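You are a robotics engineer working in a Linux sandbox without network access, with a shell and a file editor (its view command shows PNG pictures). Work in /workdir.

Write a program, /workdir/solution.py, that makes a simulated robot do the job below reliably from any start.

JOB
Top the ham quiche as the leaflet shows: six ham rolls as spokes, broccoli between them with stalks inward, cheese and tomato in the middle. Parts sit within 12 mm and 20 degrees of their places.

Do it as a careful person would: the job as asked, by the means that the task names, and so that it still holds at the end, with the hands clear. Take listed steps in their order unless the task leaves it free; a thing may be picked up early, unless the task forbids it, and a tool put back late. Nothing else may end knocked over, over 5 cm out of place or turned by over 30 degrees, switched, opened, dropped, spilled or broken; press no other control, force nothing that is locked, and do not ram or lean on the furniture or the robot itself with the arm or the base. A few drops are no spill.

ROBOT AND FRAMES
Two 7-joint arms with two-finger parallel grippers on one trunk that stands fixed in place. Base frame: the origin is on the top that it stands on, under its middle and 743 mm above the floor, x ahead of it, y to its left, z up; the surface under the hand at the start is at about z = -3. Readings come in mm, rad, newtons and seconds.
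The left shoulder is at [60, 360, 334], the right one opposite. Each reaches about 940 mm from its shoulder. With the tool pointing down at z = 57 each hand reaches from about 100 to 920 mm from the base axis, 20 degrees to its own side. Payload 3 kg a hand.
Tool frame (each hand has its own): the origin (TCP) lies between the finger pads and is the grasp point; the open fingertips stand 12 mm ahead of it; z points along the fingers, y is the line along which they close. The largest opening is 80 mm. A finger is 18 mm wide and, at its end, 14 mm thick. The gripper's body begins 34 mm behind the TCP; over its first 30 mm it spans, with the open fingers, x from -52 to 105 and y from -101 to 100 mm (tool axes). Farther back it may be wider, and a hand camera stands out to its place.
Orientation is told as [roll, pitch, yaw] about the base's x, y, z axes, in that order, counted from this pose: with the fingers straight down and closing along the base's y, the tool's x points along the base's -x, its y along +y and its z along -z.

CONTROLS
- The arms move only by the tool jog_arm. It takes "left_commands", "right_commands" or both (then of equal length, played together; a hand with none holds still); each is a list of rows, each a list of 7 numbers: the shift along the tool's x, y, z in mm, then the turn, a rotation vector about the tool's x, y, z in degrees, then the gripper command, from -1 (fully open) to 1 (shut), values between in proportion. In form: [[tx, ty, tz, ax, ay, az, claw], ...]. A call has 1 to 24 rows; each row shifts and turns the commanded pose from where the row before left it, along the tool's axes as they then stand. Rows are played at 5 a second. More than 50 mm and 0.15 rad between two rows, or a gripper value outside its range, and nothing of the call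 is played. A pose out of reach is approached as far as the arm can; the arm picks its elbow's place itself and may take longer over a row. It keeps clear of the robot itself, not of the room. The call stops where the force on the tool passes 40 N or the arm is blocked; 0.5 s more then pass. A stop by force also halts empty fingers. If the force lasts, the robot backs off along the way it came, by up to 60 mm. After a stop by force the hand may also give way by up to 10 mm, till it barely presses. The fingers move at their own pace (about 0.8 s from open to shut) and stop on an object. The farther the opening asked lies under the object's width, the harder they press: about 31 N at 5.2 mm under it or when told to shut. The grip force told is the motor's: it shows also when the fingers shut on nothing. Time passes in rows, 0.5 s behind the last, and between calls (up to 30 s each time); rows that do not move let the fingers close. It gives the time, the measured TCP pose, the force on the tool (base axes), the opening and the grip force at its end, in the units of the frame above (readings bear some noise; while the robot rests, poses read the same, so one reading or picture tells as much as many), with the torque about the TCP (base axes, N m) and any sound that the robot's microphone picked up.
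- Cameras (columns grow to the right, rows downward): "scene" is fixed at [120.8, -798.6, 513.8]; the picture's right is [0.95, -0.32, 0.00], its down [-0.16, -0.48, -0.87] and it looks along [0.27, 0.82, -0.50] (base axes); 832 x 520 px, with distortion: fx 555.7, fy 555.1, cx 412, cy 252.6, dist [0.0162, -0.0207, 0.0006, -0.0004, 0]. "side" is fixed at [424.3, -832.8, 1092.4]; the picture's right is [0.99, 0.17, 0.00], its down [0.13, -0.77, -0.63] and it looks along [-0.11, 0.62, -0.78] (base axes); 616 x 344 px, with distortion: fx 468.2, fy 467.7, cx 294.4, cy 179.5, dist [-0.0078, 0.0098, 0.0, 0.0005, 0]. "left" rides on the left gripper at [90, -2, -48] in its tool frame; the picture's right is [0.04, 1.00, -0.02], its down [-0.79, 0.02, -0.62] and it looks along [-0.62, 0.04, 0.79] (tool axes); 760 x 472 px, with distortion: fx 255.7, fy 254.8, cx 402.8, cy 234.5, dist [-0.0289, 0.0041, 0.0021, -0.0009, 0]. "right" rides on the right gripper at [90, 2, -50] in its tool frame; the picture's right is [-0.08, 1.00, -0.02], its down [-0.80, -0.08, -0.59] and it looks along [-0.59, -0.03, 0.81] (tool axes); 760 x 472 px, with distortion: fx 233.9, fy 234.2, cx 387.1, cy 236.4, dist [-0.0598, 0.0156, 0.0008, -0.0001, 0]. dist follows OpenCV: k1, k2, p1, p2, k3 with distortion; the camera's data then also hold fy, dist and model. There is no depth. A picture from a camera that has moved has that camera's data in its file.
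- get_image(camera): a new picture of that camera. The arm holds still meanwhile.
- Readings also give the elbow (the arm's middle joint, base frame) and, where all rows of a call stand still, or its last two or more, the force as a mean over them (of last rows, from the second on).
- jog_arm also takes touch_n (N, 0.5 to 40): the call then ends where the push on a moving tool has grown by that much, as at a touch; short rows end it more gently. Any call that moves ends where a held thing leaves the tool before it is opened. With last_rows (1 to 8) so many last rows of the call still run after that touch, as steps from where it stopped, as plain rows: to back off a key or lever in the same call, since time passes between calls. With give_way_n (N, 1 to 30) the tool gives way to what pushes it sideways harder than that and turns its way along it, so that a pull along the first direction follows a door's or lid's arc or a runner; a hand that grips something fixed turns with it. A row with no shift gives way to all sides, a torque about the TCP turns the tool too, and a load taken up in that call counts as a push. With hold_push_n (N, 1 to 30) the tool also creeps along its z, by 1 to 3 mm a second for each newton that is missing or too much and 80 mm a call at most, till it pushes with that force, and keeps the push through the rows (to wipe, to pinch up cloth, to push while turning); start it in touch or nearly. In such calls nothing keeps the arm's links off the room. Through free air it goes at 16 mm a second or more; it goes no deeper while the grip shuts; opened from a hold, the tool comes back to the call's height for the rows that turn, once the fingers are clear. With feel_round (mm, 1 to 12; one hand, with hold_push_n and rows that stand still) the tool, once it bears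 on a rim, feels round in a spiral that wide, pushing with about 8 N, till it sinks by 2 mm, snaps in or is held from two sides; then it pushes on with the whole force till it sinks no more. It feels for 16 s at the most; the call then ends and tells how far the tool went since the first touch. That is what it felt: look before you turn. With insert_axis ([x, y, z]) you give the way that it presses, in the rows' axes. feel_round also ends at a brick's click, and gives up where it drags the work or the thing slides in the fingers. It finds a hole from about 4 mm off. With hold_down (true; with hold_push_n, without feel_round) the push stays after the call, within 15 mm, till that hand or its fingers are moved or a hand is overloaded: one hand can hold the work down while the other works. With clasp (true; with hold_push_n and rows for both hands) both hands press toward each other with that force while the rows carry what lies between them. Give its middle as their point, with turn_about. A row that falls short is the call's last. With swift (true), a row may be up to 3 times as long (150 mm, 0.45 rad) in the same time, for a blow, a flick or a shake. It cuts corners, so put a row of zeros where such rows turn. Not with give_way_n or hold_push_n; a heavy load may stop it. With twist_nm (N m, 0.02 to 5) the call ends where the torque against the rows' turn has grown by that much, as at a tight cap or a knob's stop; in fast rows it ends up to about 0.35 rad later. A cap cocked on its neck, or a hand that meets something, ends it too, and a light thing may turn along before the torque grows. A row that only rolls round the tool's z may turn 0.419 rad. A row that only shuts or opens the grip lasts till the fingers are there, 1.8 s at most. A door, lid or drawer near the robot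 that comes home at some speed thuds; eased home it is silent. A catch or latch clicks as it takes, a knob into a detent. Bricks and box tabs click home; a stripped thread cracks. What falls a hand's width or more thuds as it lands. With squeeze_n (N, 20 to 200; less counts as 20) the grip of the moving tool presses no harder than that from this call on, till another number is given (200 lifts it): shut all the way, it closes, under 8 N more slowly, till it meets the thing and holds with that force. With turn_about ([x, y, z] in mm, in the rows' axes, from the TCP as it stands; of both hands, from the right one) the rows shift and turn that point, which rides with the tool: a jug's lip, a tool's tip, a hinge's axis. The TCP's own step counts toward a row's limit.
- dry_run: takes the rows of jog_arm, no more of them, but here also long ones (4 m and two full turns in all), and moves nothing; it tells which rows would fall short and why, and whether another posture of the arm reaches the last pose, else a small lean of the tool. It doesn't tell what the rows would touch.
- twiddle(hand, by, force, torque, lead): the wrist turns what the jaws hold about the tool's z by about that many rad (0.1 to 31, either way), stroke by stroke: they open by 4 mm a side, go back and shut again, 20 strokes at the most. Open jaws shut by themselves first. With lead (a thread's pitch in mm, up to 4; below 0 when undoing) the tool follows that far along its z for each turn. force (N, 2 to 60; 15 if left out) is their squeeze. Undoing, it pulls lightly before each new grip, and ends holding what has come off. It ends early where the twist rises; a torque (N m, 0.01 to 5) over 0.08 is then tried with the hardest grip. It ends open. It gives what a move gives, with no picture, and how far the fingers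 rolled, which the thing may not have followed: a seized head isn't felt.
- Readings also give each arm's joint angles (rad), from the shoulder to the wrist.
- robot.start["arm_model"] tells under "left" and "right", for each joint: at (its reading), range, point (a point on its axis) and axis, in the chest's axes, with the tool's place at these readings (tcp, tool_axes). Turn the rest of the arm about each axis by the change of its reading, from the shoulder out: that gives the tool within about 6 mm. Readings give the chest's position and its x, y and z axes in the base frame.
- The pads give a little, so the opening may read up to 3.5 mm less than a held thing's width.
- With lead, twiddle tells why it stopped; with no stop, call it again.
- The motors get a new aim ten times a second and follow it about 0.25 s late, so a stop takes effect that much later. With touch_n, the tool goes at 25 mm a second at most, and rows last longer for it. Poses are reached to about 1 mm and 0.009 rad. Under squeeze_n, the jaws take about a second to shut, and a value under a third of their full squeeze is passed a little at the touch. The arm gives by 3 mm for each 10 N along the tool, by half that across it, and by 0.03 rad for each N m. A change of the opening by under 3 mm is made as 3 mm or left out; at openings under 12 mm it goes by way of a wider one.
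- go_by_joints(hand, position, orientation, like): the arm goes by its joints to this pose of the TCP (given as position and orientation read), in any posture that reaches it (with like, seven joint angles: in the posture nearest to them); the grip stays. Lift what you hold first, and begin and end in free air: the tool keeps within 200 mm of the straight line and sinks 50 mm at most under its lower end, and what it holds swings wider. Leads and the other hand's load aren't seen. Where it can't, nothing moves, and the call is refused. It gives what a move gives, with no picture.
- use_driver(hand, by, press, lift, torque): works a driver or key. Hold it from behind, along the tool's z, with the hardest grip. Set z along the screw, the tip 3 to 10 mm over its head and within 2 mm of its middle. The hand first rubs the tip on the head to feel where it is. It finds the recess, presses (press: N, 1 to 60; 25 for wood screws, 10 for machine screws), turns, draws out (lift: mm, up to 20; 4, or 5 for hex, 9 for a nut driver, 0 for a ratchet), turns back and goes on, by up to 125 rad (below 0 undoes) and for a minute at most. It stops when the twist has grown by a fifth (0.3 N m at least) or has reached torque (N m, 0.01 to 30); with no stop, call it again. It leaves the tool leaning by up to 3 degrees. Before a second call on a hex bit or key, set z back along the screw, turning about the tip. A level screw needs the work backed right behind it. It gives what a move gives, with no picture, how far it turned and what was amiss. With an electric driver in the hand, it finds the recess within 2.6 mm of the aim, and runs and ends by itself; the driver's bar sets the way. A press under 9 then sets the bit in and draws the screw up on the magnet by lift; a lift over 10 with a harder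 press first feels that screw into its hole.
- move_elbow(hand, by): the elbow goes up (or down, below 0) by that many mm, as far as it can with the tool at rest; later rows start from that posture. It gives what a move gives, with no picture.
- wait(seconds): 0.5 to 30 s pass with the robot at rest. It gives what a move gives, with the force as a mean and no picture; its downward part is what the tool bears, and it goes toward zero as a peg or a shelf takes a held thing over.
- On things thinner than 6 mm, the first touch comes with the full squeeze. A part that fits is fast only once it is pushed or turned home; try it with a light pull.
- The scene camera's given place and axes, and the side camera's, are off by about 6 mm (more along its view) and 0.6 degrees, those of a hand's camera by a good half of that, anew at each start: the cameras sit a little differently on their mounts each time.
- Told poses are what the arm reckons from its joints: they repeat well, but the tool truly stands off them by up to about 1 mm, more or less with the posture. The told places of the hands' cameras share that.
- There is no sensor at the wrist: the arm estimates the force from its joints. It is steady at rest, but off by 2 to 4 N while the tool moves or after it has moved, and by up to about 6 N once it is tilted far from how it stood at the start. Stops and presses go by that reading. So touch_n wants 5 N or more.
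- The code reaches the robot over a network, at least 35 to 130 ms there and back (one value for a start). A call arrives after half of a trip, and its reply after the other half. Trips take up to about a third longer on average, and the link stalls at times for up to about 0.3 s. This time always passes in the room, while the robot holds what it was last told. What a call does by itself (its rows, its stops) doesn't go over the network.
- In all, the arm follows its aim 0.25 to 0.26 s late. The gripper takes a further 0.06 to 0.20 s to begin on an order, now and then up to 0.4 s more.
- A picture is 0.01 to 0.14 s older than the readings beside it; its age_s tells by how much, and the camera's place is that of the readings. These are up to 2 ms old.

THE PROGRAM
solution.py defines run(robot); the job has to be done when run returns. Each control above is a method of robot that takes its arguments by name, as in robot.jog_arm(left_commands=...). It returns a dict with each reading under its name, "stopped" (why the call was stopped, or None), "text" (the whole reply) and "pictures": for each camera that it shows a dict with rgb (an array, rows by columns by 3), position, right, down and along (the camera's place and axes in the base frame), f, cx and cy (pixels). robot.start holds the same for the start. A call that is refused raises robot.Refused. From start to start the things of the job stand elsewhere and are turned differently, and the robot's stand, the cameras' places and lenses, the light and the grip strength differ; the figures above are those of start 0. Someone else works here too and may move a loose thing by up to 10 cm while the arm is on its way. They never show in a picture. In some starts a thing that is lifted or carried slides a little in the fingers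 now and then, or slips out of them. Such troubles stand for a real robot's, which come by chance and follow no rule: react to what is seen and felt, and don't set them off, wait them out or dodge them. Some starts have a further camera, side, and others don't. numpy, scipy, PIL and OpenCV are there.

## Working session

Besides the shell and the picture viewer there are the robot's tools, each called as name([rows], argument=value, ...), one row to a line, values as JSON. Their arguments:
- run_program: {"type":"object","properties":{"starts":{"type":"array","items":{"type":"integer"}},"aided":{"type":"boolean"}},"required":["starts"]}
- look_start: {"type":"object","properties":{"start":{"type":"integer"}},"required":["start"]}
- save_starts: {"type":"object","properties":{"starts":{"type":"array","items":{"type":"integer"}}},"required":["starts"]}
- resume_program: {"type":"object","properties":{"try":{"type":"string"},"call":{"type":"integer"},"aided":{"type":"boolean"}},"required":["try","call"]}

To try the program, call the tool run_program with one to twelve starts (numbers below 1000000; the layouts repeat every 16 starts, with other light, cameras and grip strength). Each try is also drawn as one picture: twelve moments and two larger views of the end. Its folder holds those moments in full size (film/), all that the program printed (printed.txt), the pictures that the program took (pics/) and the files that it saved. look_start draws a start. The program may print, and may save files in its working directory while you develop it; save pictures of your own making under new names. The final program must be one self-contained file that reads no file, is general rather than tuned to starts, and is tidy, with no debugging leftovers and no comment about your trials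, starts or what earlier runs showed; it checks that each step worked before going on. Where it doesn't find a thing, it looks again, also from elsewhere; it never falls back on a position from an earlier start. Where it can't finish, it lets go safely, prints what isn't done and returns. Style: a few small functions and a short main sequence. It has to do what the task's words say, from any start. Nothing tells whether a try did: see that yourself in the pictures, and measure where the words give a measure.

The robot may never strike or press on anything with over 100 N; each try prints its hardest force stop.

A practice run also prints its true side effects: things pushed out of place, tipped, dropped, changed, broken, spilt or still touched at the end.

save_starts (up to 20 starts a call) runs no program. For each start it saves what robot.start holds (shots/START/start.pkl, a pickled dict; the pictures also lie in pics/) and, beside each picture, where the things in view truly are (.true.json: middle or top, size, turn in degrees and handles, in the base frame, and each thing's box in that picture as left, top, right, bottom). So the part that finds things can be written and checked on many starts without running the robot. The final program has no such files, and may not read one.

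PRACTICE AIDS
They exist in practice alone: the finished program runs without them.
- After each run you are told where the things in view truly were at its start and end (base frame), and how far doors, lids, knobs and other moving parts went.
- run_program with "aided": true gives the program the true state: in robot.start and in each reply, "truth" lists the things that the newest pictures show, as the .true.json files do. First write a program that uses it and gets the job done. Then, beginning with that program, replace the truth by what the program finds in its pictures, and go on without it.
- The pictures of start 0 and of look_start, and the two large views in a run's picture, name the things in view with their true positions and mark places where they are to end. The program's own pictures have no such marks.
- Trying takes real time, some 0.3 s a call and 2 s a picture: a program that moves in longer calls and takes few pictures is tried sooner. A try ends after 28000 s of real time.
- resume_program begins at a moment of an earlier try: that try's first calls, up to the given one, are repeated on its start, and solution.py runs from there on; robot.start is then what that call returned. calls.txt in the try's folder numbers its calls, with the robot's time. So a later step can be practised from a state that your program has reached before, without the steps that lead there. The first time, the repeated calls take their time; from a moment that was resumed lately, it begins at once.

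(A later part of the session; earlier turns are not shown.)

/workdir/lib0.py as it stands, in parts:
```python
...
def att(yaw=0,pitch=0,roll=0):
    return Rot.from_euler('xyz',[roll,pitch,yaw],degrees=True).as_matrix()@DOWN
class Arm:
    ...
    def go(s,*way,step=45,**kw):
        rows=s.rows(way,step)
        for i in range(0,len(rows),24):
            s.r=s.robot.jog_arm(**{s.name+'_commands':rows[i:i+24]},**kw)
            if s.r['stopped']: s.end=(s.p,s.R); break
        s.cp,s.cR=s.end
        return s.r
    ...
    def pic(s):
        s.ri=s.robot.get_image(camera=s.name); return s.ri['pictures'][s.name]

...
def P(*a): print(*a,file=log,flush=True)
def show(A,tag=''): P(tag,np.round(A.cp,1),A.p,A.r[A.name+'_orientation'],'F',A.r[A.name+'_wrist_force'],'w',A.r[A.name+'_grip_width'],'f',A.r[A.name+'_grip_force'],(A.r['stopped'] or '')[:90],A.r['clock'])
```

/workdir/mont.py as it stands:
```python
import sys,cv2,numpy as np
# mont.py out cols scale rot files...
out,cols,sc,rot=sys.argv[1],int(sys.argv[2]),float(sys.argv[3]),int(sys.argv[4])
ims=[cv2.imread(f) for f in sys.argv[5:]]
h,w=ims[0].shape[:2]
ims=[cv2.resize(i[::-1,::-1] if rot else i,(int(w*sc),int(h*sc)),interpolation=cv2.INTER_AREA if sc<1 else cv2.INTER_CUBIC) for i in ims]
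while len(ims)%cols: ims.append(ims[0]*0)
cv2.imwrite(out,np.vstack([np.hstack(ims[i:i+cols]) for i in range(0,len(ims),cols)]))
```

```bash
cd /workdir; for D in $(ls -d runs/* | tail -2); do cat $D/log.txt; done
```

```text
 [ 373. -206.   46.] [ 373.  -206.2   46. ] [0.0, 0.0, 0.0] F [-1.1, 0.0, 0.9] w 56.0 f 0.0  5.8
goat cheese round [ 373. -206.   21.] [ 373.6 -206.2   20.2] [0.0, 0.002, 0.0] F [-0.9, -0.4, 0.1] w 56.0 f 0.1  7.0
43 (42.9, 0.2) 42.9 0.2
42 (42.9, 0.0) 42.9 0.0
41.5 (42.9, 0.1) 42.9 0.0
41 (41.3, 6.1) 41.3 5.8
40.5 (41.3, 5.1) 41.3 5.7
40 (41.6, 5.6) 41.6 5.6
lifted [ 373. -206.   81.] [ 373.  -206.1   80.8] [-0.002, 0.002, 0.0] F [0.4, 0.5, -0.4] w 41.6 f 5.3  27.6
waited [ 373. -206.   81.] [ 373.  -206.1   80.8] [0.0, 0.002, 0.0] F [0.5, 0.5, -0.3] w 41.6 f 5.5  36.2
down [ 373. -206.   21.] [ 373.3 -205.8   20.8] [0.0, 0.002, 0.0] F [-0.9, 0.5, -0.5] w 41.6 f 5.3  37.9
 [305. -29.  46.] [305.5 -28.3  46.1] [0.0, 0.003, 0.783] F [-0.5, 1.2, -0.2] w 33.0 f 0.0  43.6
ham roll [305. -29.  21.] [305.4 -28.7  21.2] [0.002, 0.004, 0.78] F [0.9, 0.3, -0.4] w 33.0 f 0.3  44.8
20 (20.2, 0.1) 20.2 0.1
19 (20.2, 0.1) 20.2 0.1
18.5 (20.2, 0.1) 20.2 0.1
18 (18.2, 4.6) 18.2 3.9
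17.5 (20.2, 0.1) 18.2 4.0
17 (18.2, 3.9) 18.2 4.0
16.5 (17.9, 6.9) 17.9 6.7
lifted [305. -29.  81.] [305.4 -29.   81. ] [0.002, 0.002, 0.786] F [0.2, 0.2, -0.4] w 17.9 f 6.7  67.9
waited [305. -29.  81.] [305.3 -28.8  80.8] [0.002, 0.001, 0.787] F [0.0, 0.3, -0.2] w 17.9 f 6.8  76.5
down [305. -29.  21.] [305.7 -28.6  21. ] [0.002, 0.001, 0.787] F [-0.3, 0.6, 0.0] w 17.9 f 6.4  78.2
 [ 286. -214.   46.] [ 286.1 -213.4   45.6] [-0.002, -0.002, 0.002] F [-0.8, -0.1, 0.7] w 42.9 f 0.1  83.3
cherry tomato half [ 286. -214.   21.] [ 285.9 -213.4   21. ] [-0.002, -0.002, 0.002] F [-0.4, -0.3, -0.5] w 42.9 f 0.1  84.5
30 (29.8, 0.3) 29.8 0.2
29 (28.2, 4.5) 28.2 4.6
28.5 (30.1, 0.1) 30.1 0.0
28 (23.4, 19.6) 28.2 0.0
27.5 (27.2, 0.1) 27.2 0.1
27 (27.2, 0.1) 27.2 0.2
26.5 (26.2, 0.1) 26.2 0.2
lifted [ 286. -214.   81.] [ 285.4 -213.7   80.6] [-0.002, 0.0, 0.0] F [-0.7, -0.5, -2.0] w 26.2 f 0.0  107.2
waited [ 286. -214.   81.] [ 285.4 -213.3   80.7] [-0.002, -0.002, 0.002] F [-0.5, -0.6, -1.7] w 26.2 f 0.0  115.8
down [ 286. -214.   21.] [ 285.7 -213.4   20.7] [-0.002, -0.004, 0.0] F [0.0, -0.1, -0.1] w 26.2 f 0.1  117.6
 [305.5 371.4  40. ] [321.9 378.  119.4] [0.004, 0.002, -0.988] F [0.2, 0.8, 0.9] w 41.9 f 0.1  123.2
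broccoli floret [305.5 371.4  15. ] [321.4 377.9  94.7] [0.002, 0.0, -0.988] F [0.0, 0.3, 0.7] w 41.9 f 0.1  124.4
29 (29.1, 0.1) 29.1 0.0
28 (29.1, 0.1) 29.1 0.1
27 (29.1, 0.0) 25.9 0.0
26 (25.9, 0.1) 25.9 0.1
25 (25.0, 0.1) 25.0 0.1
24 (24.0, 0.1) 24.0 0.0
23 (24.0, 0.0) 24.0 0.1
22 (20.8, 0.1) 20.8 0.0
lifted [305.5 371.4  75. ] [321.7 377.8 119.9] [0.004, 0.0, -0.988] F [0.0, 0.2, 0.6] w 20.8 f 0.0  151.2
waited [305.5 371.4  75. ] [321.7 377.8 119.7] [0.002, 0.002, -0.988] F [0.0, 0.2, 0.6] w 20.8 f 0.2  159.8
down [305.5 371.4  15. ] [321.4 377.6  59.1] [0.002, 0.002, -0.988] F [0.1, 1.5, 2.1] w 20.8 f 0.1  161.6
 [ 373. -206.   46.] [ 373.3 -205.9   46.5] [0.0, 0.002, 0.0] F [-1.0, -0.1, -1.9] w 56.0 f 0.1  7.7
goat cheese round [ 373. -206.   21.] [ 372.8 -206.3   21.4] [0.0, 0.002, 0.0] F [-1.4, 0.6, -0.7] w 56.0 f 0.0  8.8
43 (43.0, 0.1) 43.0 0.0
42 (43.0, 0.1) 43.0 0.1
41.5 (43.0, 0.1) 43.0 0.1
41 (41.5, 4.9) 41.5 4.9
40.5 (41.5, 3.9) 41.5 3.8
40 (41.2, 6.8) 41.2 6.9
lifted [ 373. -206.   81.] [ 372.9 -206.1   81.2] [0.0, 0.0, 0.0] F [-2.1, 1.0, -2.2] w 41.2 f 7.0  30.9
waited [ 373. -206.   81.] [ 373.2 -206.    80.9] [0.0, 0.002, 0.0] F [-1.5, 1.0, -2.1] w 41.2 f 7.0  39.5
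down [ 373. -206.   21.] [ 372.9 -206.3   21.3] [0.0, 0.002, -0.002] F [-1.2, -1.5, 0.8] w 41.2 f 6.0  41.3
 [305. -29.  46.] [304.4 -29.6  45.8] [0.0, 0.005, 0.789] F [-0.6, 0.2, 1.6] w 32.2 f 0.1  47.0
ham roll [305. -29.  21.] [304.6 -30.   20.6] [0.0, 0.005, 0.786] F [0.9, -1.3, 0.4] w 32.2 f 0.0  48.2
20 (20.2, 0.1) 20.2 0.1
19 (20.2, 0.0) 20.2 0.1
18.5 (18.5, 0.7) 18.5 1.0
18 (19.5, 0.1) 19.5 0.1
17.5 (18.0, 4.9) 18.0 4.4
17 (18.0, 4.4) 18.0 4.6
16.5 (17.5, 9.4) 18.0 5.2
lifted [305. -29.  81.] [304.1 -28.8  81. ] [-0.002, 0.0, 0.785] F [-0.6, 1.0, -2.5] w 18.0 f 5.5  72.9
waited [305. -29.  81.] [304.1 -28.8  80.9] [-0.002, 0.0, 0.785] F [-0.6, 0.7, -2.2] w 18.0 f 5.1  81.5
down [305. -29.  21.] [304.4 -28.9  21.3] [-0.002, 0.0, 0.785] F [-1.1, 0.8, -0.4] w 18.0 f 5.5  83.3
 [ 286. -214.   46.] [ 285.8 -214.4   45.8] [0.0, -0.002, 0.0] F [0.1, 0.4, 0.5] w 43.0 f 0.1  89.3
cherry tomato half [ 286. -214.   21.] [ 285.8 -213.6   21.1] [0.0, -0.002, 0.0] F [-0.6, 0.8, 1.3] w 43.0 f 0.0  90.7
30 (30.0, 0.1) 30.0 0.1
29 (30.0, 0.1) 30.0 0.0
28.5 (30.0, 0.0) 30.0 0.1
28 (28.5, 3.4) 28.5 3.2
27.5 (28.0, 4.9) 28.0 4.9
27 (28.2, 4.1) 28.2 4.1
26.5 (28.0, 6.4) 28.0 6.2
26 (27.8, 7.7) 27.8 7.0
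25.5 (27.2, 9.6) 27.2 10.1
lifted [ 286. -214.   81.] [ 284.8 -213.7   81.6] [0.0, 0.0, 0.0] F [0.5, 0.9, -1.8] w 27.2 f 9.6  120.4
waited [ 286. -214.   81.] [ 284.7 -213.6   81.3] [0.0, 0.0, 0.0] F [0.6, 0.9, -1.7] w 27.2 f 9.3  129.1
down [ 286. -214.   21.] [ 285.9 -213.9   21.2] [0.0, 0.0, 0.0] F [-0.3, 0.0, 1.2] w 27.2 f 9.6  131.0
 [305.5 371.4  40. ] [321.  377.6 119.6] [0.004, 0.002, -0.995] F [1.1, 0.6, 0.0] w 42.0 f 0.0  136.6
broccoli floret [305.5 371.4  15. ] [321.7 377.5  95.3] [0.004, 0.002, -0.995] F [0.0, -0.2, 0.1] w 42.0 f 0.0  137.8
29 (29.0, 0.0) 29.0 0.0
28 (29.0, 0.1) 29.0 0.1
27 (26.8, 0.0) 26.8 0.2
26 (25.8, 0.0) 25.8 0.1
25 (24.8, 0.1) 24.8 0.0
24 (23.8, 0.0) 23.8 0.1
23 (22.8, 0.0) 22.8 0.2
22 (23.5, 0.0) 23.5 0.0
0 (0.0, 29.4) 0.0 29.8
lifted [305.5 371.4  75. ] [321.5 377.7 119.3] [-0.002, 0.0, -0.995] F [0.5, 0.6, -1.6] w 0.0 f 29.7  168.7
waited [305.5 371.4  75. ] [321.5 377.7 119.1] [-0.002, 0.002, -0.995] F [0.4, 0.4, -1.4] w 0.0 f 29.4  177.3
down [305.5 371.4  15. ] [321.1 376.9  58.4] [-0.002, 0.002, -0.995] F [1.4, 0.9, 0.4] w 0.0 f 30.0  179.1
```

```bash
cd /workdir; cat lib0.py > solution.py; cat >> solution.py <<'E'
def run(robot):
    L,R=Arm(robot,'left'),Arm(robot,'right')
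    T=robot.start['truth']
    R.go((R.p+[0,0,80],None),([380,-242,300],att()))
    L.go((L.p+[0,0,40],None),([400,400,300],att()))
    A=R
    def wf(): return '%.1f/%.0f'%(A.r['right_grip_width'],A.r['right_grip_force'])
    def rows(ws,**kw):
        A.open=ws[-1]; A.r=robot.jog_arm(right_commands=[[0,0,0,0,0,0,1-w/40] for w in ws],**kw)
    def trial(tag,w,**kw):
      for d in (3.2,4,7,12):
        for mode in ('1','3','ramp'):
            o=[]
            for i in range(5):
                rows([w+d+5]); rows([w+d]); a=A.r['right_grip_width']
                rows([w] if mode=='1' else [w]*3 if mode=='3' else list(np.linspace(w+d,w,6)[1:])+[w],**kw); o.append('%.1f>'%a+wf())
            P(tag,w,d,mode,*o)
    trial('air',27)
    t=[t for t in T if t['name']=='goat cheese round'][0]; c=np.array(t['centre']); A.open=60
    A.go(([*c[:2],120],att()),([*c[:2],22],None))
    trial('cheese',40)
    trial('cheese sq',40,squeeze_n=20)
E
```

```text
(no output)
```

run_program(starts=[11], aided=true)

```text
start 11: the program ran to its end; ended at 654 s after 543 calls; force stops 0; side effects: goat cheese is still touched; picture: runs/007_start11/film.png
truly, at the start (base frame, mm): ham quiche middle [331.0, 143.0, 21.0], turned 175.0 degrees; broccoli floret middle [281.0, 516.0, 10.0], turned -146.0 degrees; broccoli floret middle [298.0, 458.0, 10.0], turned -134.0 degrees; broccoli floret middle [303.0, 379.0, 10.0], turned -72.0 degrees; broccoli floret middle [379.0, 499.0, 10.0], turned 135.0 degrees; broccoli floret middle [341.0, 457.0, 10.0], turned -131.0 degrees; broccoli floret middle [377.0, 384.0, 10.0], turned 57.0 degrees; ham roll middle [305.0, -29.0, 15.0], turned -135.0 degrees; ham roll middle [276.0, -93.0, 15.0], turned -176.0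 degrees; ham roll middle [275.0, -168.0, 15.0], turned 45.0 degrees; ham roll middle [368.0, -46.0, 15.0], turned -63.0 degrees; ham roll middle [347.0, -97.0, 15.0], turned 163.0 degrees; ham roll middle [375.0, -138.0, 15.0], turned 22.0 degrees; goat cheese round middle [373.0, -206.0, 14.0], turned -113.0 degrees; cherry tomato half middle [286.0, -214.0, 16.0], turned 60.0 degrees; quiche leaflet middle [588.0, 140.0, 130.0], turned -90.0 degrees
truly, at the end (base frame, mm): ham quiche middle [331.0, 143.0, 21.0], turned 175.0 degrees; broccoli floret middle [281.0, 516.0, 10.0], turned -146.0 degrees; broccoli floret middle [298.0, 458.0, 10.0], turned -134.0 degrees; broccoli floret middle [303.0, 379.0, 10.0], turned -72.0 degrees; broccoli floret middle [379.0, 499.0, 10.0], turned 135.0 degrees; broccoli floret middle [341.0, 457.0, 10.0], turned -131.0 degrees; broccoli floret middle [377.0, 384.0, 10.0], turned 57.0 degrees; ham roll middle [305.0, -29.0, 15.0], turned -135.0 degrees; ham roll middle [276.0, -93.0, 15.0], turned -176.0 degrees; ham roll middle [275.0, -168.0, 15.0], turned 45.0 degrees; ham roll middle [368.0, -46.0, 15.0], turned -63.0 degrees; ham roll middle [347.0, -97.0, 15.0], turned 163.0 degrees; ham roll middle [375.0, -138.0, 15.0], turned 22.0 degrees; goat cheese round middle [373.0, -206.0, 14.0], turned -113.0 degrees; cherry tomato half middle [286.0, -214.0, 16.0], turned 60.0 degrees; ham board middle [320.0, -135.0, 2.0], turned -88.0 degrees
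```

```bash
cd /workdir; for D in $(ls -d runs/* | tail -1); do cat $D/log.txt; done
```

```text
air 27 3.2 1 29.8>26.9/0 29.8>26.9/0 29.8>26.9/0 29.8>26.9/0 29.8>26.9/0
air 27 3.2 3 29.8>26.9/0 29.8>26.9/0 29.8>26.9/0 29.8>26.9/0 29.8>26.9/0
air 27 3.2 ramp 29.8>26.9/0 29.8>26.9/0 29.8>26.9/0 29.8>26.9/0 29.8>26.9/0
air 27 4 1 30.7>26.9/0 30.7>26.9/0 30.7>26.9/0 30.7>26.9/0 30.7>26.9/0
air 27 4 3 30.7>26.9/0 30.7>26.9/0 30.7>26.9/0 30.7>26.9/0 30.7>26.9/0
air 27 4 ramp 30.7>27.8/0 30.7>27.8/0 30.7>27.8/0 30.7>27.8/0 30.7>27.8/0
air 27 7 1 33.9>26.9/0 33.9>26.9/0 33.9>26.9/0 33.9>26.9/0 33.9>26.9/0
air 27 7 3 33.9>26.9/0 33.9>26.9/0 33.9>26.9/0 33.9>26.9/0 33.9>26.9/0
air 27 7 ramp 33.9>26.9/0 33.9>26.9/0 33.9>26.9/0 33.9>26.9/0 33.9>26.9/0
air 27 12 1 39.0>26.9/0 39.0>26.9/0 39.0>26.9/0 39.0>26.9/0 39.0>26.9/0
air 27 12 3 39.0>26.9/0 39.0>26.9/0 39.0>26.9/0 39.0>26.9/0 39.0>26.9/0
air 27 12 ramp 39.0>25.9/0 39.0>25.9/0 39.0>25.9/0 39.0>25.9/0 39.0>25.9/0
cheese 40 3.2 1 42.9>41.3/5 43.5>41.3/5 43.5>41.3/8 43.2>41.3/5 43.5>41.3/6
cheese 40 3.2 3 43.5>41.6/5 43.5>41.6/4 43.5>41.6/5 43.5>41.6/6 43.5>41.6/6
cheese 40 3.2 ramp 43.5>41.6/6 43.5>41.3/8 43.2>41.6/5 43.5>41.6/5 43.5>41.6/5
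cheese 40 4 1 44.5>41.6/5 44.5>41.6/4 44.5>41.0/15 43.8>41.3/6 44.5>41.6/4
cheese 40 4 3 43.5>41.3/7 44.2>41.6/5 43.5>41.3/7 44.2>41.6/5 43.5>41.3/7
cheese 40 4 ramp 44.2>41.3/5 44.5>41.3/5 44.5>41.3/6 44.5>41.3/5 44.5>41.3/5
cheese 40 7 1 47.4>41.6/4 47.4>41.6/5 47.4>41.0/15 47.0>41.3/6 47.4>41.0/13
cheese 40 7 3 47.0>41.3/6 47.4>41.6/5 47.4>41.6/5 47.4>41.6/5 47.4>41.6/6
cheese 40 7 ramp 47.4>41.3/8 47.4>41.6/5 47.4>41.6/5 47.4>41.6/5 47.4>41.6/5
cheese 40 12 1 52.5>41.6/5 52.5>41.6/6 52.5>41.0/14 51.8>41.3/6 52.5>41.0/13
cheese 40 12 3 51.8>41.3/6 52.5>41.3/5 52.5>41.3/5 52.5>41.3/5 52.5>41.3/5
cheese 40 12 ramp 52.5>41.6/5 52.5>41.3/5 52.5>41.3/5 52.5>41.3/5 52.5>41.6/5
cheese sq 40 3.2 1 43.5>41.3/5 43.5>41.0/14 42.9>41.3/6 43.5>41.3/5 43.5>41.3/6
cheese sq 40 3.2 3 43.5>41.6/5 43.5>41.6/5 43.5>41.6/5 43.5>41.6/5 43.5>41.3/6
cheese sq 40 3.2 ramp 43.5>41.3/6 43.5>41.3/5 43.5>41.3/5 43.5>41.3/6 43.5>41.3/5
cheese sq 40 4 1 44.5>41.3/6 44.5>41.0/15 43.8>41.3/6 44.2>41.6/5 44.5>41.3/5
cheese sq 40 4 3 44.5>41.3/5 44.5>41.3/5 44.5>41.3/5 44.5>41.3/5 44.5>41.3/6
cheese sq 40 4 ramp 44.5>41.3/7 44.2>41.3/5 44.5>41.3/7 44.2>41.3/5 44.5>41.3/5
cheese sq 40 7 1 47.4>42.2/0 47.4>42.2/0 47.4>41.3/7 47.4>41.3/5 47.4>41.3/6
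cheese sq 40 7 3 47.4>41.6/5 47.4>41.3/5 47.4>41.3/7 47.4>41.3/8 47.4>41.3/8
cheese sq 40 7 ramp 47.4>41.3/5 47.4>41.3/5 47.4>41.3/5 47.4>41.3/5 47.4>41.3/5
cheese sq 40 12 1 52.5>42.2/0 52.5>42.2/0 52.5>41.3/7 52.2>42.2/0 52.2>41.3/7
cheese sq 40 12 3 52.2>41.3/6 52.2>41.3/8 52.2>41.3/8 52.2>41.3/8 52.2>41.3/8
cheese sq 40 12 ramp 52.2>41.3/8 52.2>41.3/8 52.2>41.3/8 52.2>41.3/7 52.2>41.3/8
```

```bash
cd /workdir; cat lib0.py > solution.py; cat >> solution.py <<'E'
def run(robot):
    L,R=Arm(robot,'left'),Arm(robot,'right')
    R.go((R.p+[0,0,80],None),([380,-242,300],att()))
    L.go((L.p+[0,0,40],None),([400,400,300],att()))
    A=R
    def wf(): return '%.1f/%.0f'%(A.r[A.name+'_grip_width'],A.r[A.name+'_grip_force'])
    def rows(ws,**kw):
        A.open=ws[-1]; A.r=robot.jog_arm(**{A.name+'_commands':[[0,0,0,0,0,0,1-w/40] for w in ws]},**kw)
    def trial(tag,w,ds,modes,n,**kw):
      for mode in modes:
        for d in ds:
            o=[]
            for i in range(n):
                rows([w+d]); a=A.r[A.name+'_grip_width']
                rows([w]*mode,**kw); o.append('%.1f>'%a+wf())
            P(tag,w,d,mode,*o)
    A.open=40
    A.go(([286,-214,120],att()),([286,-214,50],None)); A.go(([286,-214,21],None),step=10)
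    trial('tomato',27,(12,7,4),(4,1),6)
    rows([40]); A.go(([286,-214,120],att()))
    A=L; A.open=42
    c=np.array([379,499])+8*np.array([np.cos(np.radians(135)),np.sin(np.radians(135))])
    A.go(([*c,120],att(-45)),([*c,40],None)); A.pic(); A.go(([*c,16],None),step=10); show(A); A.pic()
    for w in (27,26,25,24,23,22,20,0): trial('floret',w,(36-w,),(4,),1)
    A.pic()
    rows([40]); A.go(([*c,120],None))
E
```

```text
(no output)
```

run_program(starts=[11,43])

```text
start 11: the program ran to its end; ended at 120 s after 101 calls; force stops 1, the hardest at 75 N; side effects: floret broken; picture: runs/008_start11/film.png
truly, at the start (base frame, mm): ham quiche middle [331.0, 143.0, 21.0], turned 175.0 degrees; broccoli floret middle [281.0, 516.0, 10.0], turned -146.0 degrees; broccoli floret middle [298.0, 458.0, 10.0], turned -134.0 degrees; broccoli floret middle [303.0, 379.0, 10.0], turned -72.0 degrees; broccoli floret middle [379.0, 499.0, 10.0], turned 135.0 degrees; broccoli floret middle [341.0, 457.0, 10.0], turned -131.0 degrees; broccoli floret middle [377.0, 384.0, 10.0], turned 57.0 degrees; ham roll middle [305.0, -29.0, 15.0], turned -135.0 degrees; ham roll middle [276.0, -93.0, 15.0], turned -176.0 degrees; ham roll middle [275.0, -168.0, 15.0], turned 45.0 degrees; ham roll middle [368.0, -46.0, 15.0], turned -63.0 degrees; ham roll middle [347.0, -97.0, 15.0], turned 163.0 degrees; ham roll middle [375.0, -138.0, 15.0], turned 22.0 degrees; goat cheese round middle [373.0, -206.0, 14.0], turned -113.0 degrees; cherry tomato half middle [286.0, -214.0, 16.0], turned 60.0 degrees; quiche leaflet middle [588.0, 140.0, 130.0], turned -90.0 degrees
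truly, at the end (base frame, mm): ham quiche middle [331.0, 143.0, 21.0], turned 175.0 degrees; broccoli floret middle [288.0, 525.0, 10.0], turned -142.0 degrees; broccoli floret middle [308.0, 472.0, 10.0], turned -135.0 degrees; broccoli floret middle [319.0, 401.0, 10.0], turned -71.0 degrees; broccoli floret middle [380.0, 501.0, 10.0], turned 137.0 degrees; broccoli floret middle [342.0, 460.0, 10.0], turned -132.0 degrees; broccoli floret middle [388.0, 399.0, 10.0], turned 57.0 degrees; ham roll middle [304.0, -28.0, 15.0], turned -136.0 degrees; ham roll middle [274.0, -91.0, 15.0], turned -176.0 degrees; ham roll middle [270.0, -163.0, 15.0], turned 44.0 degrees; ham roll middle [367.0, -45.0, 15.0], turned -63.0 degrees; ham roll middle [345.0, -96.0, 15.0], turned 163.0 degrees; ham roll middle [373.0, -137.0, 15.0], turned 22.0 degrees; goat cheese round middle [370.0, -204.0, 14.0], turned -113.0 degrees; cherry tomato half middle [283.0, -214.0, 16.0], turned 59.0 degrees; floret plate middle [333.0, 453.0, 10.0], turned -93.0 degrees

start 43: the program ran to its end; ended at 126 s after 101 calls; force stops 1, the hardest at 45 N; side effects: none; picture: runs/008_start43/film.png
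truly, at the start (base frame, mm): ham quiche middle [331.0, 143.0, 21.0], turned 175.0 degrees; broccoli floret middle [281.0, 516.0, 10.0], turned -146.0 degrees; broccoli floret middle [298.0, 458.0, 10.0], turned -134.0 degrees; broccoli floret middle [303.0, 379.0, 10.0], turned -72.0 degrees; broccoli floret middle [379.0, 499.0, 10.0], turned 135.0 degrees; broccoli floret middle [341.0, 457.0, 10.0], turned -131.0 degrees; broccoli floret middle [377.0, 384.0, 10.0], turned 57.0 degrees; ham roll middle [305.0, -29.0, 15.0], turned -135.0 degrees; ham roll middle [276.0, -93.0, 15.0], turned -176.0 degrees; ham roll middle [275.0, -168.0, 15.0], turned 45.0 degrees; ham roll middle [368.0, -46.0, 15.0], turned -63.0 degrees; ham roll middle [347.0, -97.0, 15.0], turned 163.0 degrees; ham roll middle [375.0, -138.0, 15.0], turned 22.0 degrees; goat cheese round middle [373.0, -206.0, 14.0], turned -113.0 degrees; cherry tomato half middle [286.0, -214.0, 16.0], turned 60.0 degrees; quiche leaflet middle [588.0, 140.0, 130.0], turned -90.0 degrees
truly, at the end (base frame, mm): ham quiche middle [331.0, 143.0, 21.0], turned 175.0 degrees; broccoli floret middle [286.0, 522.0, 10.0], turned -144.0 degrees; broccoli floret middle [306.0, 468.0, 10.0], turned -135.0 degrees; broccoli floret middle [314.0, 393.0, 10.0], turned -69.0 degrees; broccoli floret middle [383.0, 502.0, 10.0], turned 135.0 degrees; broccoli floret middle [346.0, 462.0, 10.0], turned -131.0 degrees; broccoli floret middle [386.0, 395.0, 10.0], turned 57.0 degrees; ham roll middle [305.0, -32.0, 15.0], turned -135.0 degrees; ham roll middle [276.0, -96.0, 15.0], turned -176.0 degrees; ham roll middle [275.0, -168.0, 15.0], turned 45.0 degrees; ham roll middle [368.0, -48.0, 15.0], turned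 -62.0 degrees; ham roll middle [347.0, -99.0, 15.0], turned 164.0 degrees; ham roll middle [375.0, -140.0, 15.0], turned 23.0 degrees; goat cheese round middle [374.0, -208.0, 14.0], turned -113.0 degrees; cherry tomato half middle [287.0, -214.0, 16.0], turned 57.0 degrees; floret plate middle [333.0, 451.0, 10.0], turned -93.0 degrees
```

```bash
cd /workdir; for D in $(ls -d runs/* | tail -2); do cat $D/log.txt; done; python3 mont.py a.png 2 1 1 $(ls $D/pics/*left.png | tail -n +3)
```

```text
tomato 27 12 4 40.0>28.2/5 39.0>28.2/4 39.0>28.2/4 39.0>28.2/4 39.0>28.2/4 39.0>28.2/4
tomato 27 7 4 34.2>28.2/4 34.2>28.2/4 34.2>28.2/4 34.2>28.2/4 34.2>28.2/3 34.2>28.2/4
tomato 27 4 4 31.4>28.2/3 31.4>28.2/4 31.4>28.2/4 31.4>28.2/4 31.4>28.2/3 31.4>28.2/4
tomato 27 12 1 39.0>28.2/4 39.0>28.2/4 39.0>28.2/4 39.0>28.2/4 39.0>28.2/4 39.0>28.2/4
tomato 27 7 1 34.2>28.2/4 34.2>28.2/3 34.2>28.2/4 34.2>28.2/3 34.2>28.2/4 34.2>28.2/4
tomato 27 4 1 31.4>28.2/4 31.4>28.2/4 31.4>28.2/4 31.4>28.2/4 31.4>28.2/4 31.4>28.2/4
 [373.3 504.7  16. ] [374.4 505.2  25.4] [0.018, 0.0, -0.782] F [-4.4, -2.9, 28.8] w 41.6 f 0.1  96.0
floret 27 9 4 35.5>27.2/3
floret 26 10 4 36.2>26.6/2
floret 25 11 4 35.5>25.9/5
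floret 24 12 4 35.8>25.9/6
floret 23 13 4 35.8>25.3/10
floret 22 14 4 36.5>25.0/15
floret 20 16 4 35.8>24.6/20
floret 0 36 4 35.5>17.3/39
tomato 27 12 4 40.0>27.9/3 38.9>25.2/21 39.1>25.0/20 38.9>25.0/20 38.9>25.0/20 38.9>24.8/20
tomato 27 7 4 33.8>24.8/19 33.8>24.8/20 33.8>27.5/2 33.5>24.8/20 33.8>27.5/2 33.5>24.8/19
tomato 27 4 4 30.9>27.5/2 31.5>24.8/19 30.9>24.8/20 30.9>27.5/1 31.5>24.8/20 30.9>27.5/1
tomato 27 12 1 38.4>24.8/20 38.9>27.5/1 38.4>24.8/20 38.9>27.5/2 38.4>24.8/19 38.9>27.5/1
tomato 27 7 1 34.5>24.8/20 33.8>27.5/2 34.5>24.8/20 33.8>27.5/2 34.5>24.8/20 33.8>27.5/2
tomato 27 4 1 31.5>24.8/20 30.8>27.4/2 31.5>24.8/20 30.8>27.4/1 31.5>26.5/5 31.5>24.7/20
 [375.  505.6  25.7] [375.  505.6  25.7] [0.009, 0.002, -0.783] F [-2.2, 1.0, 2.9] w 41.8 f 0.1 stopped in row 3 (left hand): the force on the tool passed its limit at 45 N (the readings 100.7
floret 27 9 4 35.9>26.9/0
floret 26 10 4 35.7>25.8/0
floret 25 11 4 35.7>24.7/0
floret 24 12 4 35.7>23.6/0
floret 23 13 4 35.7>22.8/0
floret 22 14 4 35.7>21.8/0
floret 20 16 4 35.7>19.9/1
floret 0 36 4 35.9>0.0/20
```

View /workdir/a.png

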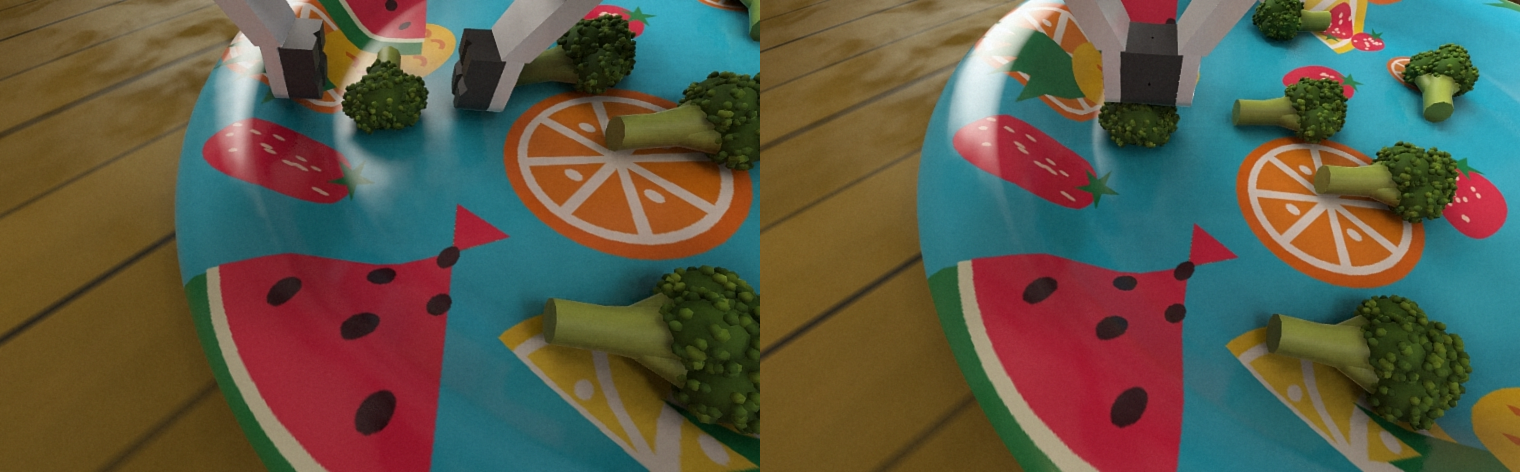

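```bash
cd /workdir; cat lib0.py > solution.py; cat >> solution.py <<'E'
def run(robot):
    L,R=Arm(robot,'left'),Arm(robot,'right')
    R.go((R.p+[0,0,80],None),([380,-242,300],att()))
    A=R
    def wf(): return '%.1f/%.0f'%(A.r[A.name+'_grip_width'],A.r[A.name+'_grip_force'])
    def rows(ws,**kw):
        A.open=ws[-1]; A.r=robot.jog_arm(**{A.name+'_commands':[[0,0,0,0,0,0,1-w/40] for w in ws]},**kw)
    rows([0]); P('shut',wf())
    A.open=56
    A.go(([373,-206,120],att(90)),([373,-206,50],None)); A.go(([373,-206,22],None),step=10)
    o=[]
    for w in np.arange(42.4,36.9,-.3):
        rows([56]); rows([w+9]); t=A.r['clock']; rows([w]); a=wf(); t=A.r['clock']-t; A.r=robot.wait(seconds=1); o.append('%.1f:%s,%s(%.1f)'%(w,a,wf(),t))
    P(*o)
    rows([56]); A.go(([373,-206,120],None))
E
```

```text
(no output)
```

run_program(starts=[11,43,59,75], aided=true)

```text
start 11: the program ran to its end; ended at 96 s after 82 calls; force stops 0; side effects: none; picture: runs/009_start11/film.png
truly, at the start (base frame, mm): ham quiche middle [331.0, 143.0, 21.0], turned 175.0 degrees; broccoli floret middle [281.0, 516.0, 10.0], turned -146.0 degrees; broccoli floret middle [298.0, 458.0, 10.0], turned -134.0 degrees; broccoli floret middle [303.0, 379.0, 10.0], turned -72.0 degrees; broccoli floret middle [379.0, 499.0, 10.0], turned 135.0 degrees; broccoli floret middle [341.0, 457.0, 10.0], turned -131.0 degrees; broccoli floret middle [377.0, 384.0, 10.0], turned 57.0 degrees; ham roll middle [305.0, -29.0, 15.0], turned -135.0 degrees; ham roll middle [276.0, -93.0, 15.0], turned -176.0 degrees; ham roll middle [275.0, -168.0, 15.0], turned 45.0 degrees; ham roll middle [368.0, -46.0, 15.0], turned -63.0 degrees; ham roll middle [347.0, -97.0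, 15.0], turned 163.0 degrees; ham roll middle [375.0, -138.0, 15.0], turned 22.0 degrees; goat cheese round middle [373.0, -206.0, 14.0], turned -113.0 degrees; cherry tomato half middle [286.0, -214.0, 16.0], turned 60.0 degrees; quiche leaflet middle [588.0, 140.0, 130.0], turned -90.0 degrees
truly, at the end (base frame, mm): ham quiche middle [331.0, 143.0, 21.0], turned 175.0 degrees; broccoli floret middle [281.0, 516.0, 10.0], turned -146.0 degrees; broccoli floret middle [298.0, 458.0, 10.0], turned -134.0 degrees; broccoli floret middle [303.0, 379.0, 10.0], turned -72.0 degrees; broccoli floret middle [379.0, 499.0, 10.0], turned 135.0 degrees; broccoli floret middle [341.0, 457.0, 10.0], turned -131.0 degrees; broccoli floret middle [377.0, 384.0, 10.0], turned 57.0 degrees; ham roll middle [305.0, -29.0, 15.0], turned -135.0 degrees; ham roll middle [276.0, -93.0, 15.0], turned -176.0 degrees; ham roll middle [275.0, -168.0, 15.0], turned 45.0 degrees; ham roll middle [368.0, -46.0, 15.0], turned -63.0 degrees; ham roll middle [347.0, -97.0, 15.0], turned 163.0 degrees; ham roll middle [375.0, -138.0, 15.0], turned 22.0 degrees; goat cheese round middle [373.0, -206.0, 14.0], turned -113.0 degrees; cherry tomato half middle [286.0, -214.0, 16.0], turned 60.0 degrees; ham board middle [320.0, -135.0, 2.0], turned -88.0 degrees

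start 43: the program ran to its end; ended at 101 s after 82 calls; force stops 0; side effects: none; picture: runs/009_start43/film.png
truly, at the start (base frame, mm): ham quiche middle [331.0, 143.0, 21.0], turned 175.0 degrees; broccoli floret middle [281.0, 516.0, 10.0], turned -146.0 degrees; broccoli floret middle [298.0, 458.0, 10.0], turned -134.0 degrees; broccoli floret middle [303.0, 379.0, 10.0], turned -72.0 degrees; broccoli floret middle [379.0, 499.0, 10.0], turned 135.0 degrees; broccoli floret middle [341.0, 457.0, 10.0], turned -131.0 degrees; broccoli floret middle [377.0, 384.0, 10.0], turned 57.0 degrees; ham roll middle [305.0, -29.0, 15.0], turned -135.0 degrees; ham roll middle [276.0, -93.0, 15.0], turned -176.0 degrees; ham roll middle [275.0, -168.0, 15.0], turned 45.0 degrees; ham roll middle [368.0, -46.0, 15.0], turned -63.0 degrees; ham roll middle [347.0, -97.0, 15.0], turned 163.0 degrees; ham roll middle [375.0, -138.0, 15.0], turned 22.0 degrees; goat cheese round middle [373.0, -206.0, 14.0], turned -113.0 degrees; cherry tomato half middle [286.0, -214.0, 16.0], turned 60.0 degrees; quiche leaflet middle [588.0, 140.0, 130.0], turned -90.0 degrees
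truly, at the end (base frame, mm): ham quiche middle [331.0, 143.0, 21.0], turned 175.0 degrees; broccoli floret middle [281.0, 516.0, 10.0], turned -146.0 degrees; broccoli floret middle [298.0, 458.0, 10.0], turned -134.0 degrees; broccoli floret middle [303.0, 379.0, 10.0], turned -72.0 degrees; broccoli floret middle [379.0, 499.0, 10.0], turned 135.0 degrees; broccoli floret middle [341.0, 457.0, 10.0], turned -131.0 degrees; broccoli floret middle [377.0, 384.0, 10.0], turned 57.0 degrees; ham roll middle [305.0, -29.0, 15.0], turned -135.0 degrees; ham roll middle [276.0, -93.0, 15.0], turned -176.0 degrees; ham roll middle [275.0, -168.0, 15.0], turned 45.0 degrees; ham roll middle [368.0, -46.0, 15.0], turned -63.0 degrees; ham roll middle [347.0, -97.0, 15.0], turned 163.0 degrees; ham roll middle [375.0, -138.0, 15.0], turned 22.0 degrees; goat cheese round middle [373.0, -206.0, 14.0], turned -113.0 degrees; cherry tomato half middle [286.0, -214.0, 16.0], turned 60.0 degrees; ham board middle [320.0, -135.0, 2.0], turned -88.0 degrees

start 59: the program ran to its end; ended at 97 s after 82 calls; force stops 0; side effects: none; picture: runs/009_start59/film.png
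truly, at the start (base frame, mm): ham quiche middle [331.0, 144.0, 21.0], turned 175.0 degrees; broccoli floret middle [281.0, 517.0, 10.0], turned -146.0 degrees; broccoli floret middle [298.0, 458.0, 10.0], turned -134.0 degrees; broccoli floret middle [303.0, 379.0, 10.0], turned -72.0 degrees; broccoli floret middle [379.0, 499.0, 10.0], turned 135.0 degrees; broccoli floret middle [341.0, 457.0, 10.0], turned -131.0 degrees; broccoli floret middle [377.0, 384.0, 10.0], turned 57.0 degrees; ham roll middle [305.0, -29.0, 15.0], turned -135.0 degrees; ham roll middle [276.0, -93.0, 15.0], turned -176.0 degrees; ham roll middle [275.0, -168.0, 15.0], turned 45.0 degrees; ham roll middle [368.0, -46.0, 15.0], turned -63.0 degrees; ham roll middle [347.0, -97.0, 15.0], turned 163.0 degrees; ham roll middle [375.0, -138.0, 15.0], turned 22.0 degrees; goat cheese round middle [373.0, -205.0, 14.0], turned -113.0 degrees; cherry tomato half middle [286.0, -214.0, 16.0], turned 60.0 degrees; quiche leaflet middle [588.0, 140.0, 130.0], turned -90.0 degrees
truly, at the end (base frame, mm): ham quiche middle [331.0, 144.0, 21.0], turned 175.0 degrees; broccoli floret middle [281.0, 517.0, 10.0], turned -146.0 degrees; broccoli floret middle [298.0, 458.0, 10.0], turned -134.0 degrees; broccoli floret middle [303.0, 379.0, 10.0], turned -72.0 degrees; broccoli floret middle [379.0, 499.0, 10.0], turned 135.0 degrees; broccoli floret middle [341.0, 457.0, 10.0], turned -131.0 degrees; broccoli floret middle [377.0, 384.0, 10.0], turned 57.0 degrees; ham roll middle [305.0, -29.0, 15.0], turned -135.0 degrees; ham roll middle [276.0, -93.0, 15.0], turned -176.0 degrees; ham roll middle [275.0, -168.0, 15.0], turned 45.0 degrees; ham roll middle [368.0, -46.0, 15.0], turned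 -63.0 degrees; ham roll middle [347.0, -97.0, 15.0], turned 163.0 degrees; ham roll middle [375.0, -138.0, 15.0], turned 22.0 degrees; goat cheese round middle [373.0, -206.0, 14.0], turned -113.0 degrees; cherry tomato half middle [286.0, -214.0, 16.0], turned 60.0 degrees; ham board middle [320.0, -135.0, 2.0], turned -88.0 degrees

start 75: the program ran to its end; ended at 95 s after 82 calls; force stops 0; side effects: none; picture: runs/009_start75/film.png
truly, at the start (base frame, mm): ham quiche middle [331.0, 143.0, 21.0], turned 175.0 degrees; broccoli floret middle [281.0, 516.0, 10.0], turned -146.0 degrees; broccoli floret middle [298.0, 458.0, 10.0], turned -134.0 degrees; broccoli floret middle [303.0, 379.0, 10.0], turned -72.0 degrees; broccoli floret middle [379.0, 499.0, 10.0], turned 135.0 degrees; broccoli floret middle [341.0, 457.0, 10.0], turned -131.0 degrees; broccoli floret middle [377.0, 384.0, 10.0], turned 57.0 degrees; ham roll middle [305.0, -29.0, 15.0], turned -135.0 degrees; ham roll middle [276.0, -93.0, 15.0], turned -176.0 degrees; ham roll middle [275.0, -168.0, 15.0], turned 45.0 degrees; ham roll middle [368.0, -46.0, 15.0], turned -63.0 degrees; ham roll middle [347.0, -97.0, 15.0], turned 163.0 degrees; ham roll middle [375.0, -138.0, 15.0], turned 22.0 degrees; goat cheese round middle [373.0, -206.0, 14.0], turned -113.0 degrees; cherry tomato half middle [286.0, -214.0, 16.0], turned 60.0 degrees; quiche leaflet middle [588.0, 140.0, 130.0], turned -90.0 degrees
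truly, at the end (base frame, mm): ham quiche middle [331.0, 143.0, 21.0], turned 175.0 degrees; broccoli floret middle [281.0, 516.0, 10.0], turned -146.0 degrees; broccoli floret middle [298.0, 458.0, 10.0], turned -134.0 degrees; broccoli floret middle [303.0, 379.0, 10.0], turned -72.0 degrees; broccoli floret middle [379.0, 499.0, 10.0], turned 135.0 degrees; broccoli floret middle [341.0, 457.0, 10.0], turned -131.0 degrees; broccoli floret middle [377.0, 384.0, 10.0], turned 57.0 degrees; ham roll middle [305.0, -29.0, 15.0], turned -135.0 degrees; ham roll middle [276.0, -93.0, 15.0], turned -176.0 degrees; ham roll middle [275.0, -168.0, 15.0], turned 45.0 degrees; ham roll middle [368.0, -46.0, 15.0], turned -63.0 degrees; ham roll middle [347.0, -97.0, 15.0], turned 163.0 degrees; ham roll middle [375.0, -138.0, 15.0], turned 22.0 degrees; goat cheese round middle [373.0, -206.0, 14.0], turned -113.0 degrees; cherry tomato half middle [286.0, -214.0, 16.0], turned 60.0 degrees; ham board middle [320.0, -135.0, 2.0], turned -88.0 degrees
```

```bash
cd /workdir; for D in $(ls -d runs/* | tail -4); do cat $D/log.txt; done
```

```text
shut 0.0/28
42.4:42.6/0,42.6/0(1.4) 42.1:41.9/0,41.9/1(1.0) 41.8:41.9/0,41.9/0(1.0) 41.5:41.9/0,41.9/0(0.9) 41.2:41.6/2,41.6/3(1.1) 40.9:41.6/3,41.6/4(0.9) 40.6:41.6/4,41.6/4(1.0) 40.3:41.6/4,41.6/4(1.0) 40.0:41.3/6,41.3/7(1.0) 39.7:41.3/7,41.3/7(0.9) 39.4:41.3/8,41.3/8(1.1) 39.1:41.3/8,41.3/7(0.9) 38.8:41.0/11,41.0/11(0.9) 38.5:41.0/12,41.0/12(0.9) 38.2:41.0/12,41.0/12(0.9) 37.9:40.6/14,40.6/15(0.9) 37.6:40.6/15,40.6/14(1.0) 37.3:40.6/15,40.6/15(0.9) 37.0:40.6/16,40.6/15(0.9)
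shut 0.0/20
42.4:42.5/0,42.5/0(1.0) 42.1:42.5/0,42.5/0(1.0) 41.8:41.8/1,41.8/1(0.9) 41.5:42.0/0,42.0/0(1.0) 41.2:41.7/2,41.7/2(1.0) 40.9:41.7/2,41.7/3(1.0) 40.6:41.3/11,41.7/3(0.9) 40.3:41.3/6,41.3/7(1.2) 40.0:41.3/7,41.3/6(1.2) 39.7:41.3/8,41.1/7(0.9) 39.4:41.1/10,41.1/9(1.0) 39.1:41.1/10,41.1/9(1.2) 38.8:41.0/11,41.0/11(1.2) 38.5:40.8/14,40.8/13(1.1) 38.2:40.8/14,40.8/14(1.2) 37.9:40.8/14,40.8/14(1.2) 37.6:40.8/16,40.8/16(1.0) 37.3:40.8/16,40.8/16(1.6) 37.0:40.6/16,40.6/17(1.7)
shut 0.0/28
42.4:42.3/0,42.3/0(0.9) 42.1:42.3/0,42.3/0(1.0) 41.8:42.3/0,42.3/0(1.0) 41.5:41.8/2,41.8/3(1.0) 41.2:41.5/3,41.5/4(0.9) 40.9:41.5/4,41.5/4(1.0) 40.6:41.5/3,41.5/4(1.0) 40.3:40.0/34,40.0/34(1.7) 40.0:41.5/5,41.5/5(0.9) 39.7:41.2/7,41.2/7(1.0) 39.4:41.2/7,41.2/7(1.0) 39.1:41.2/7,41.2/7(1.0) 38.8:40.9/10,40.9/9(1.0) 38.5:40.9/12,40.9/12(1.0) 38.2:40.6/14,40.6/14(0.9) 37.9:40.6/14,40.6/14(1.0) 37.6:40.6/14,40.6/14(0.9) 37.3:40.6/18,40.6/17(1.0) 37.0:40.3/20,40.3/20(1.0)
shut 0.0/29
42.4:42.1/0,42.1/0(1.0) 42.1:42.1/0,42.1/0(0.9) 41.8:42.1/0,42.1/0(1.0) 41.5:41.8/2,41.8/2(0.9) 41.2:41.8/4,41.8/4(0.9) 40.9:41.4/3,41.4/4(0.9) 40.6:41.4/4,41.4/4(0.9) 40.3:41.4/4,41.4/4(1.0) 40.0:41.4/6,41.4/5(1.6) 39.7:41.0/8,41.0/8(0.9) 39.4:41.0/8,41.0/8(1.0) 39.1:41.0/8,41.0/8(0.9) 38.8:41.0/11,41.0/11(1.0) 38.5:41.0/12,41.0/11(0.9) 38.2:40.7/12,40.7/12(0.9) 37.9:40.7/16,40.7/16(1.2) 37.6:40.7/16,40.7/16(0.9) 37.3:40.3/19,40.3/20(0.9) 37.0:40.3/20,40.3/19(1.2)
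```

```bash
cd /workdir; cat lib0.py > solution.py; cat >> solution.py <<'E'
def run(robot):
    L,R=Arm(robot,'left'),Arm(robot,'right')
    R.go((R.p+[0,0,80],None),([380,-242,300],att()))
    A=R
    def wf(): return '%.1f/%.0f'%(A.r[A.name+'_grip_width'],A.r[A.name+'_grip_force'])
    def rows(ws,**kw):
        A.open=ws[-1]; A.r=robot.jog_arm(**{A.name+'_commands':[[0,0,0,0,0,0,1-w/40] for w in ws]},**kw)
    A.open=38
    A.go(([286,-214,120],att(-70)),([286,-214,50],None)); A.go(([286,-214,21.5],None),step=10); show(A)
    o=[]
    for w in np.arange(25.5,22.9,-.5):
        rows([37]); rows([w]); a=wf(); A.go(([286,-214,70],None)); A.r=robot.wait(seconds=10); o.append('%.1f:%s,%s'%(w,a,wf()));A.go(([286,-214,21.5],None),step=10)
    P(*o)
    rows([38]); A.go(([286,-214,120],None))
E
```

```text
(no output)
```

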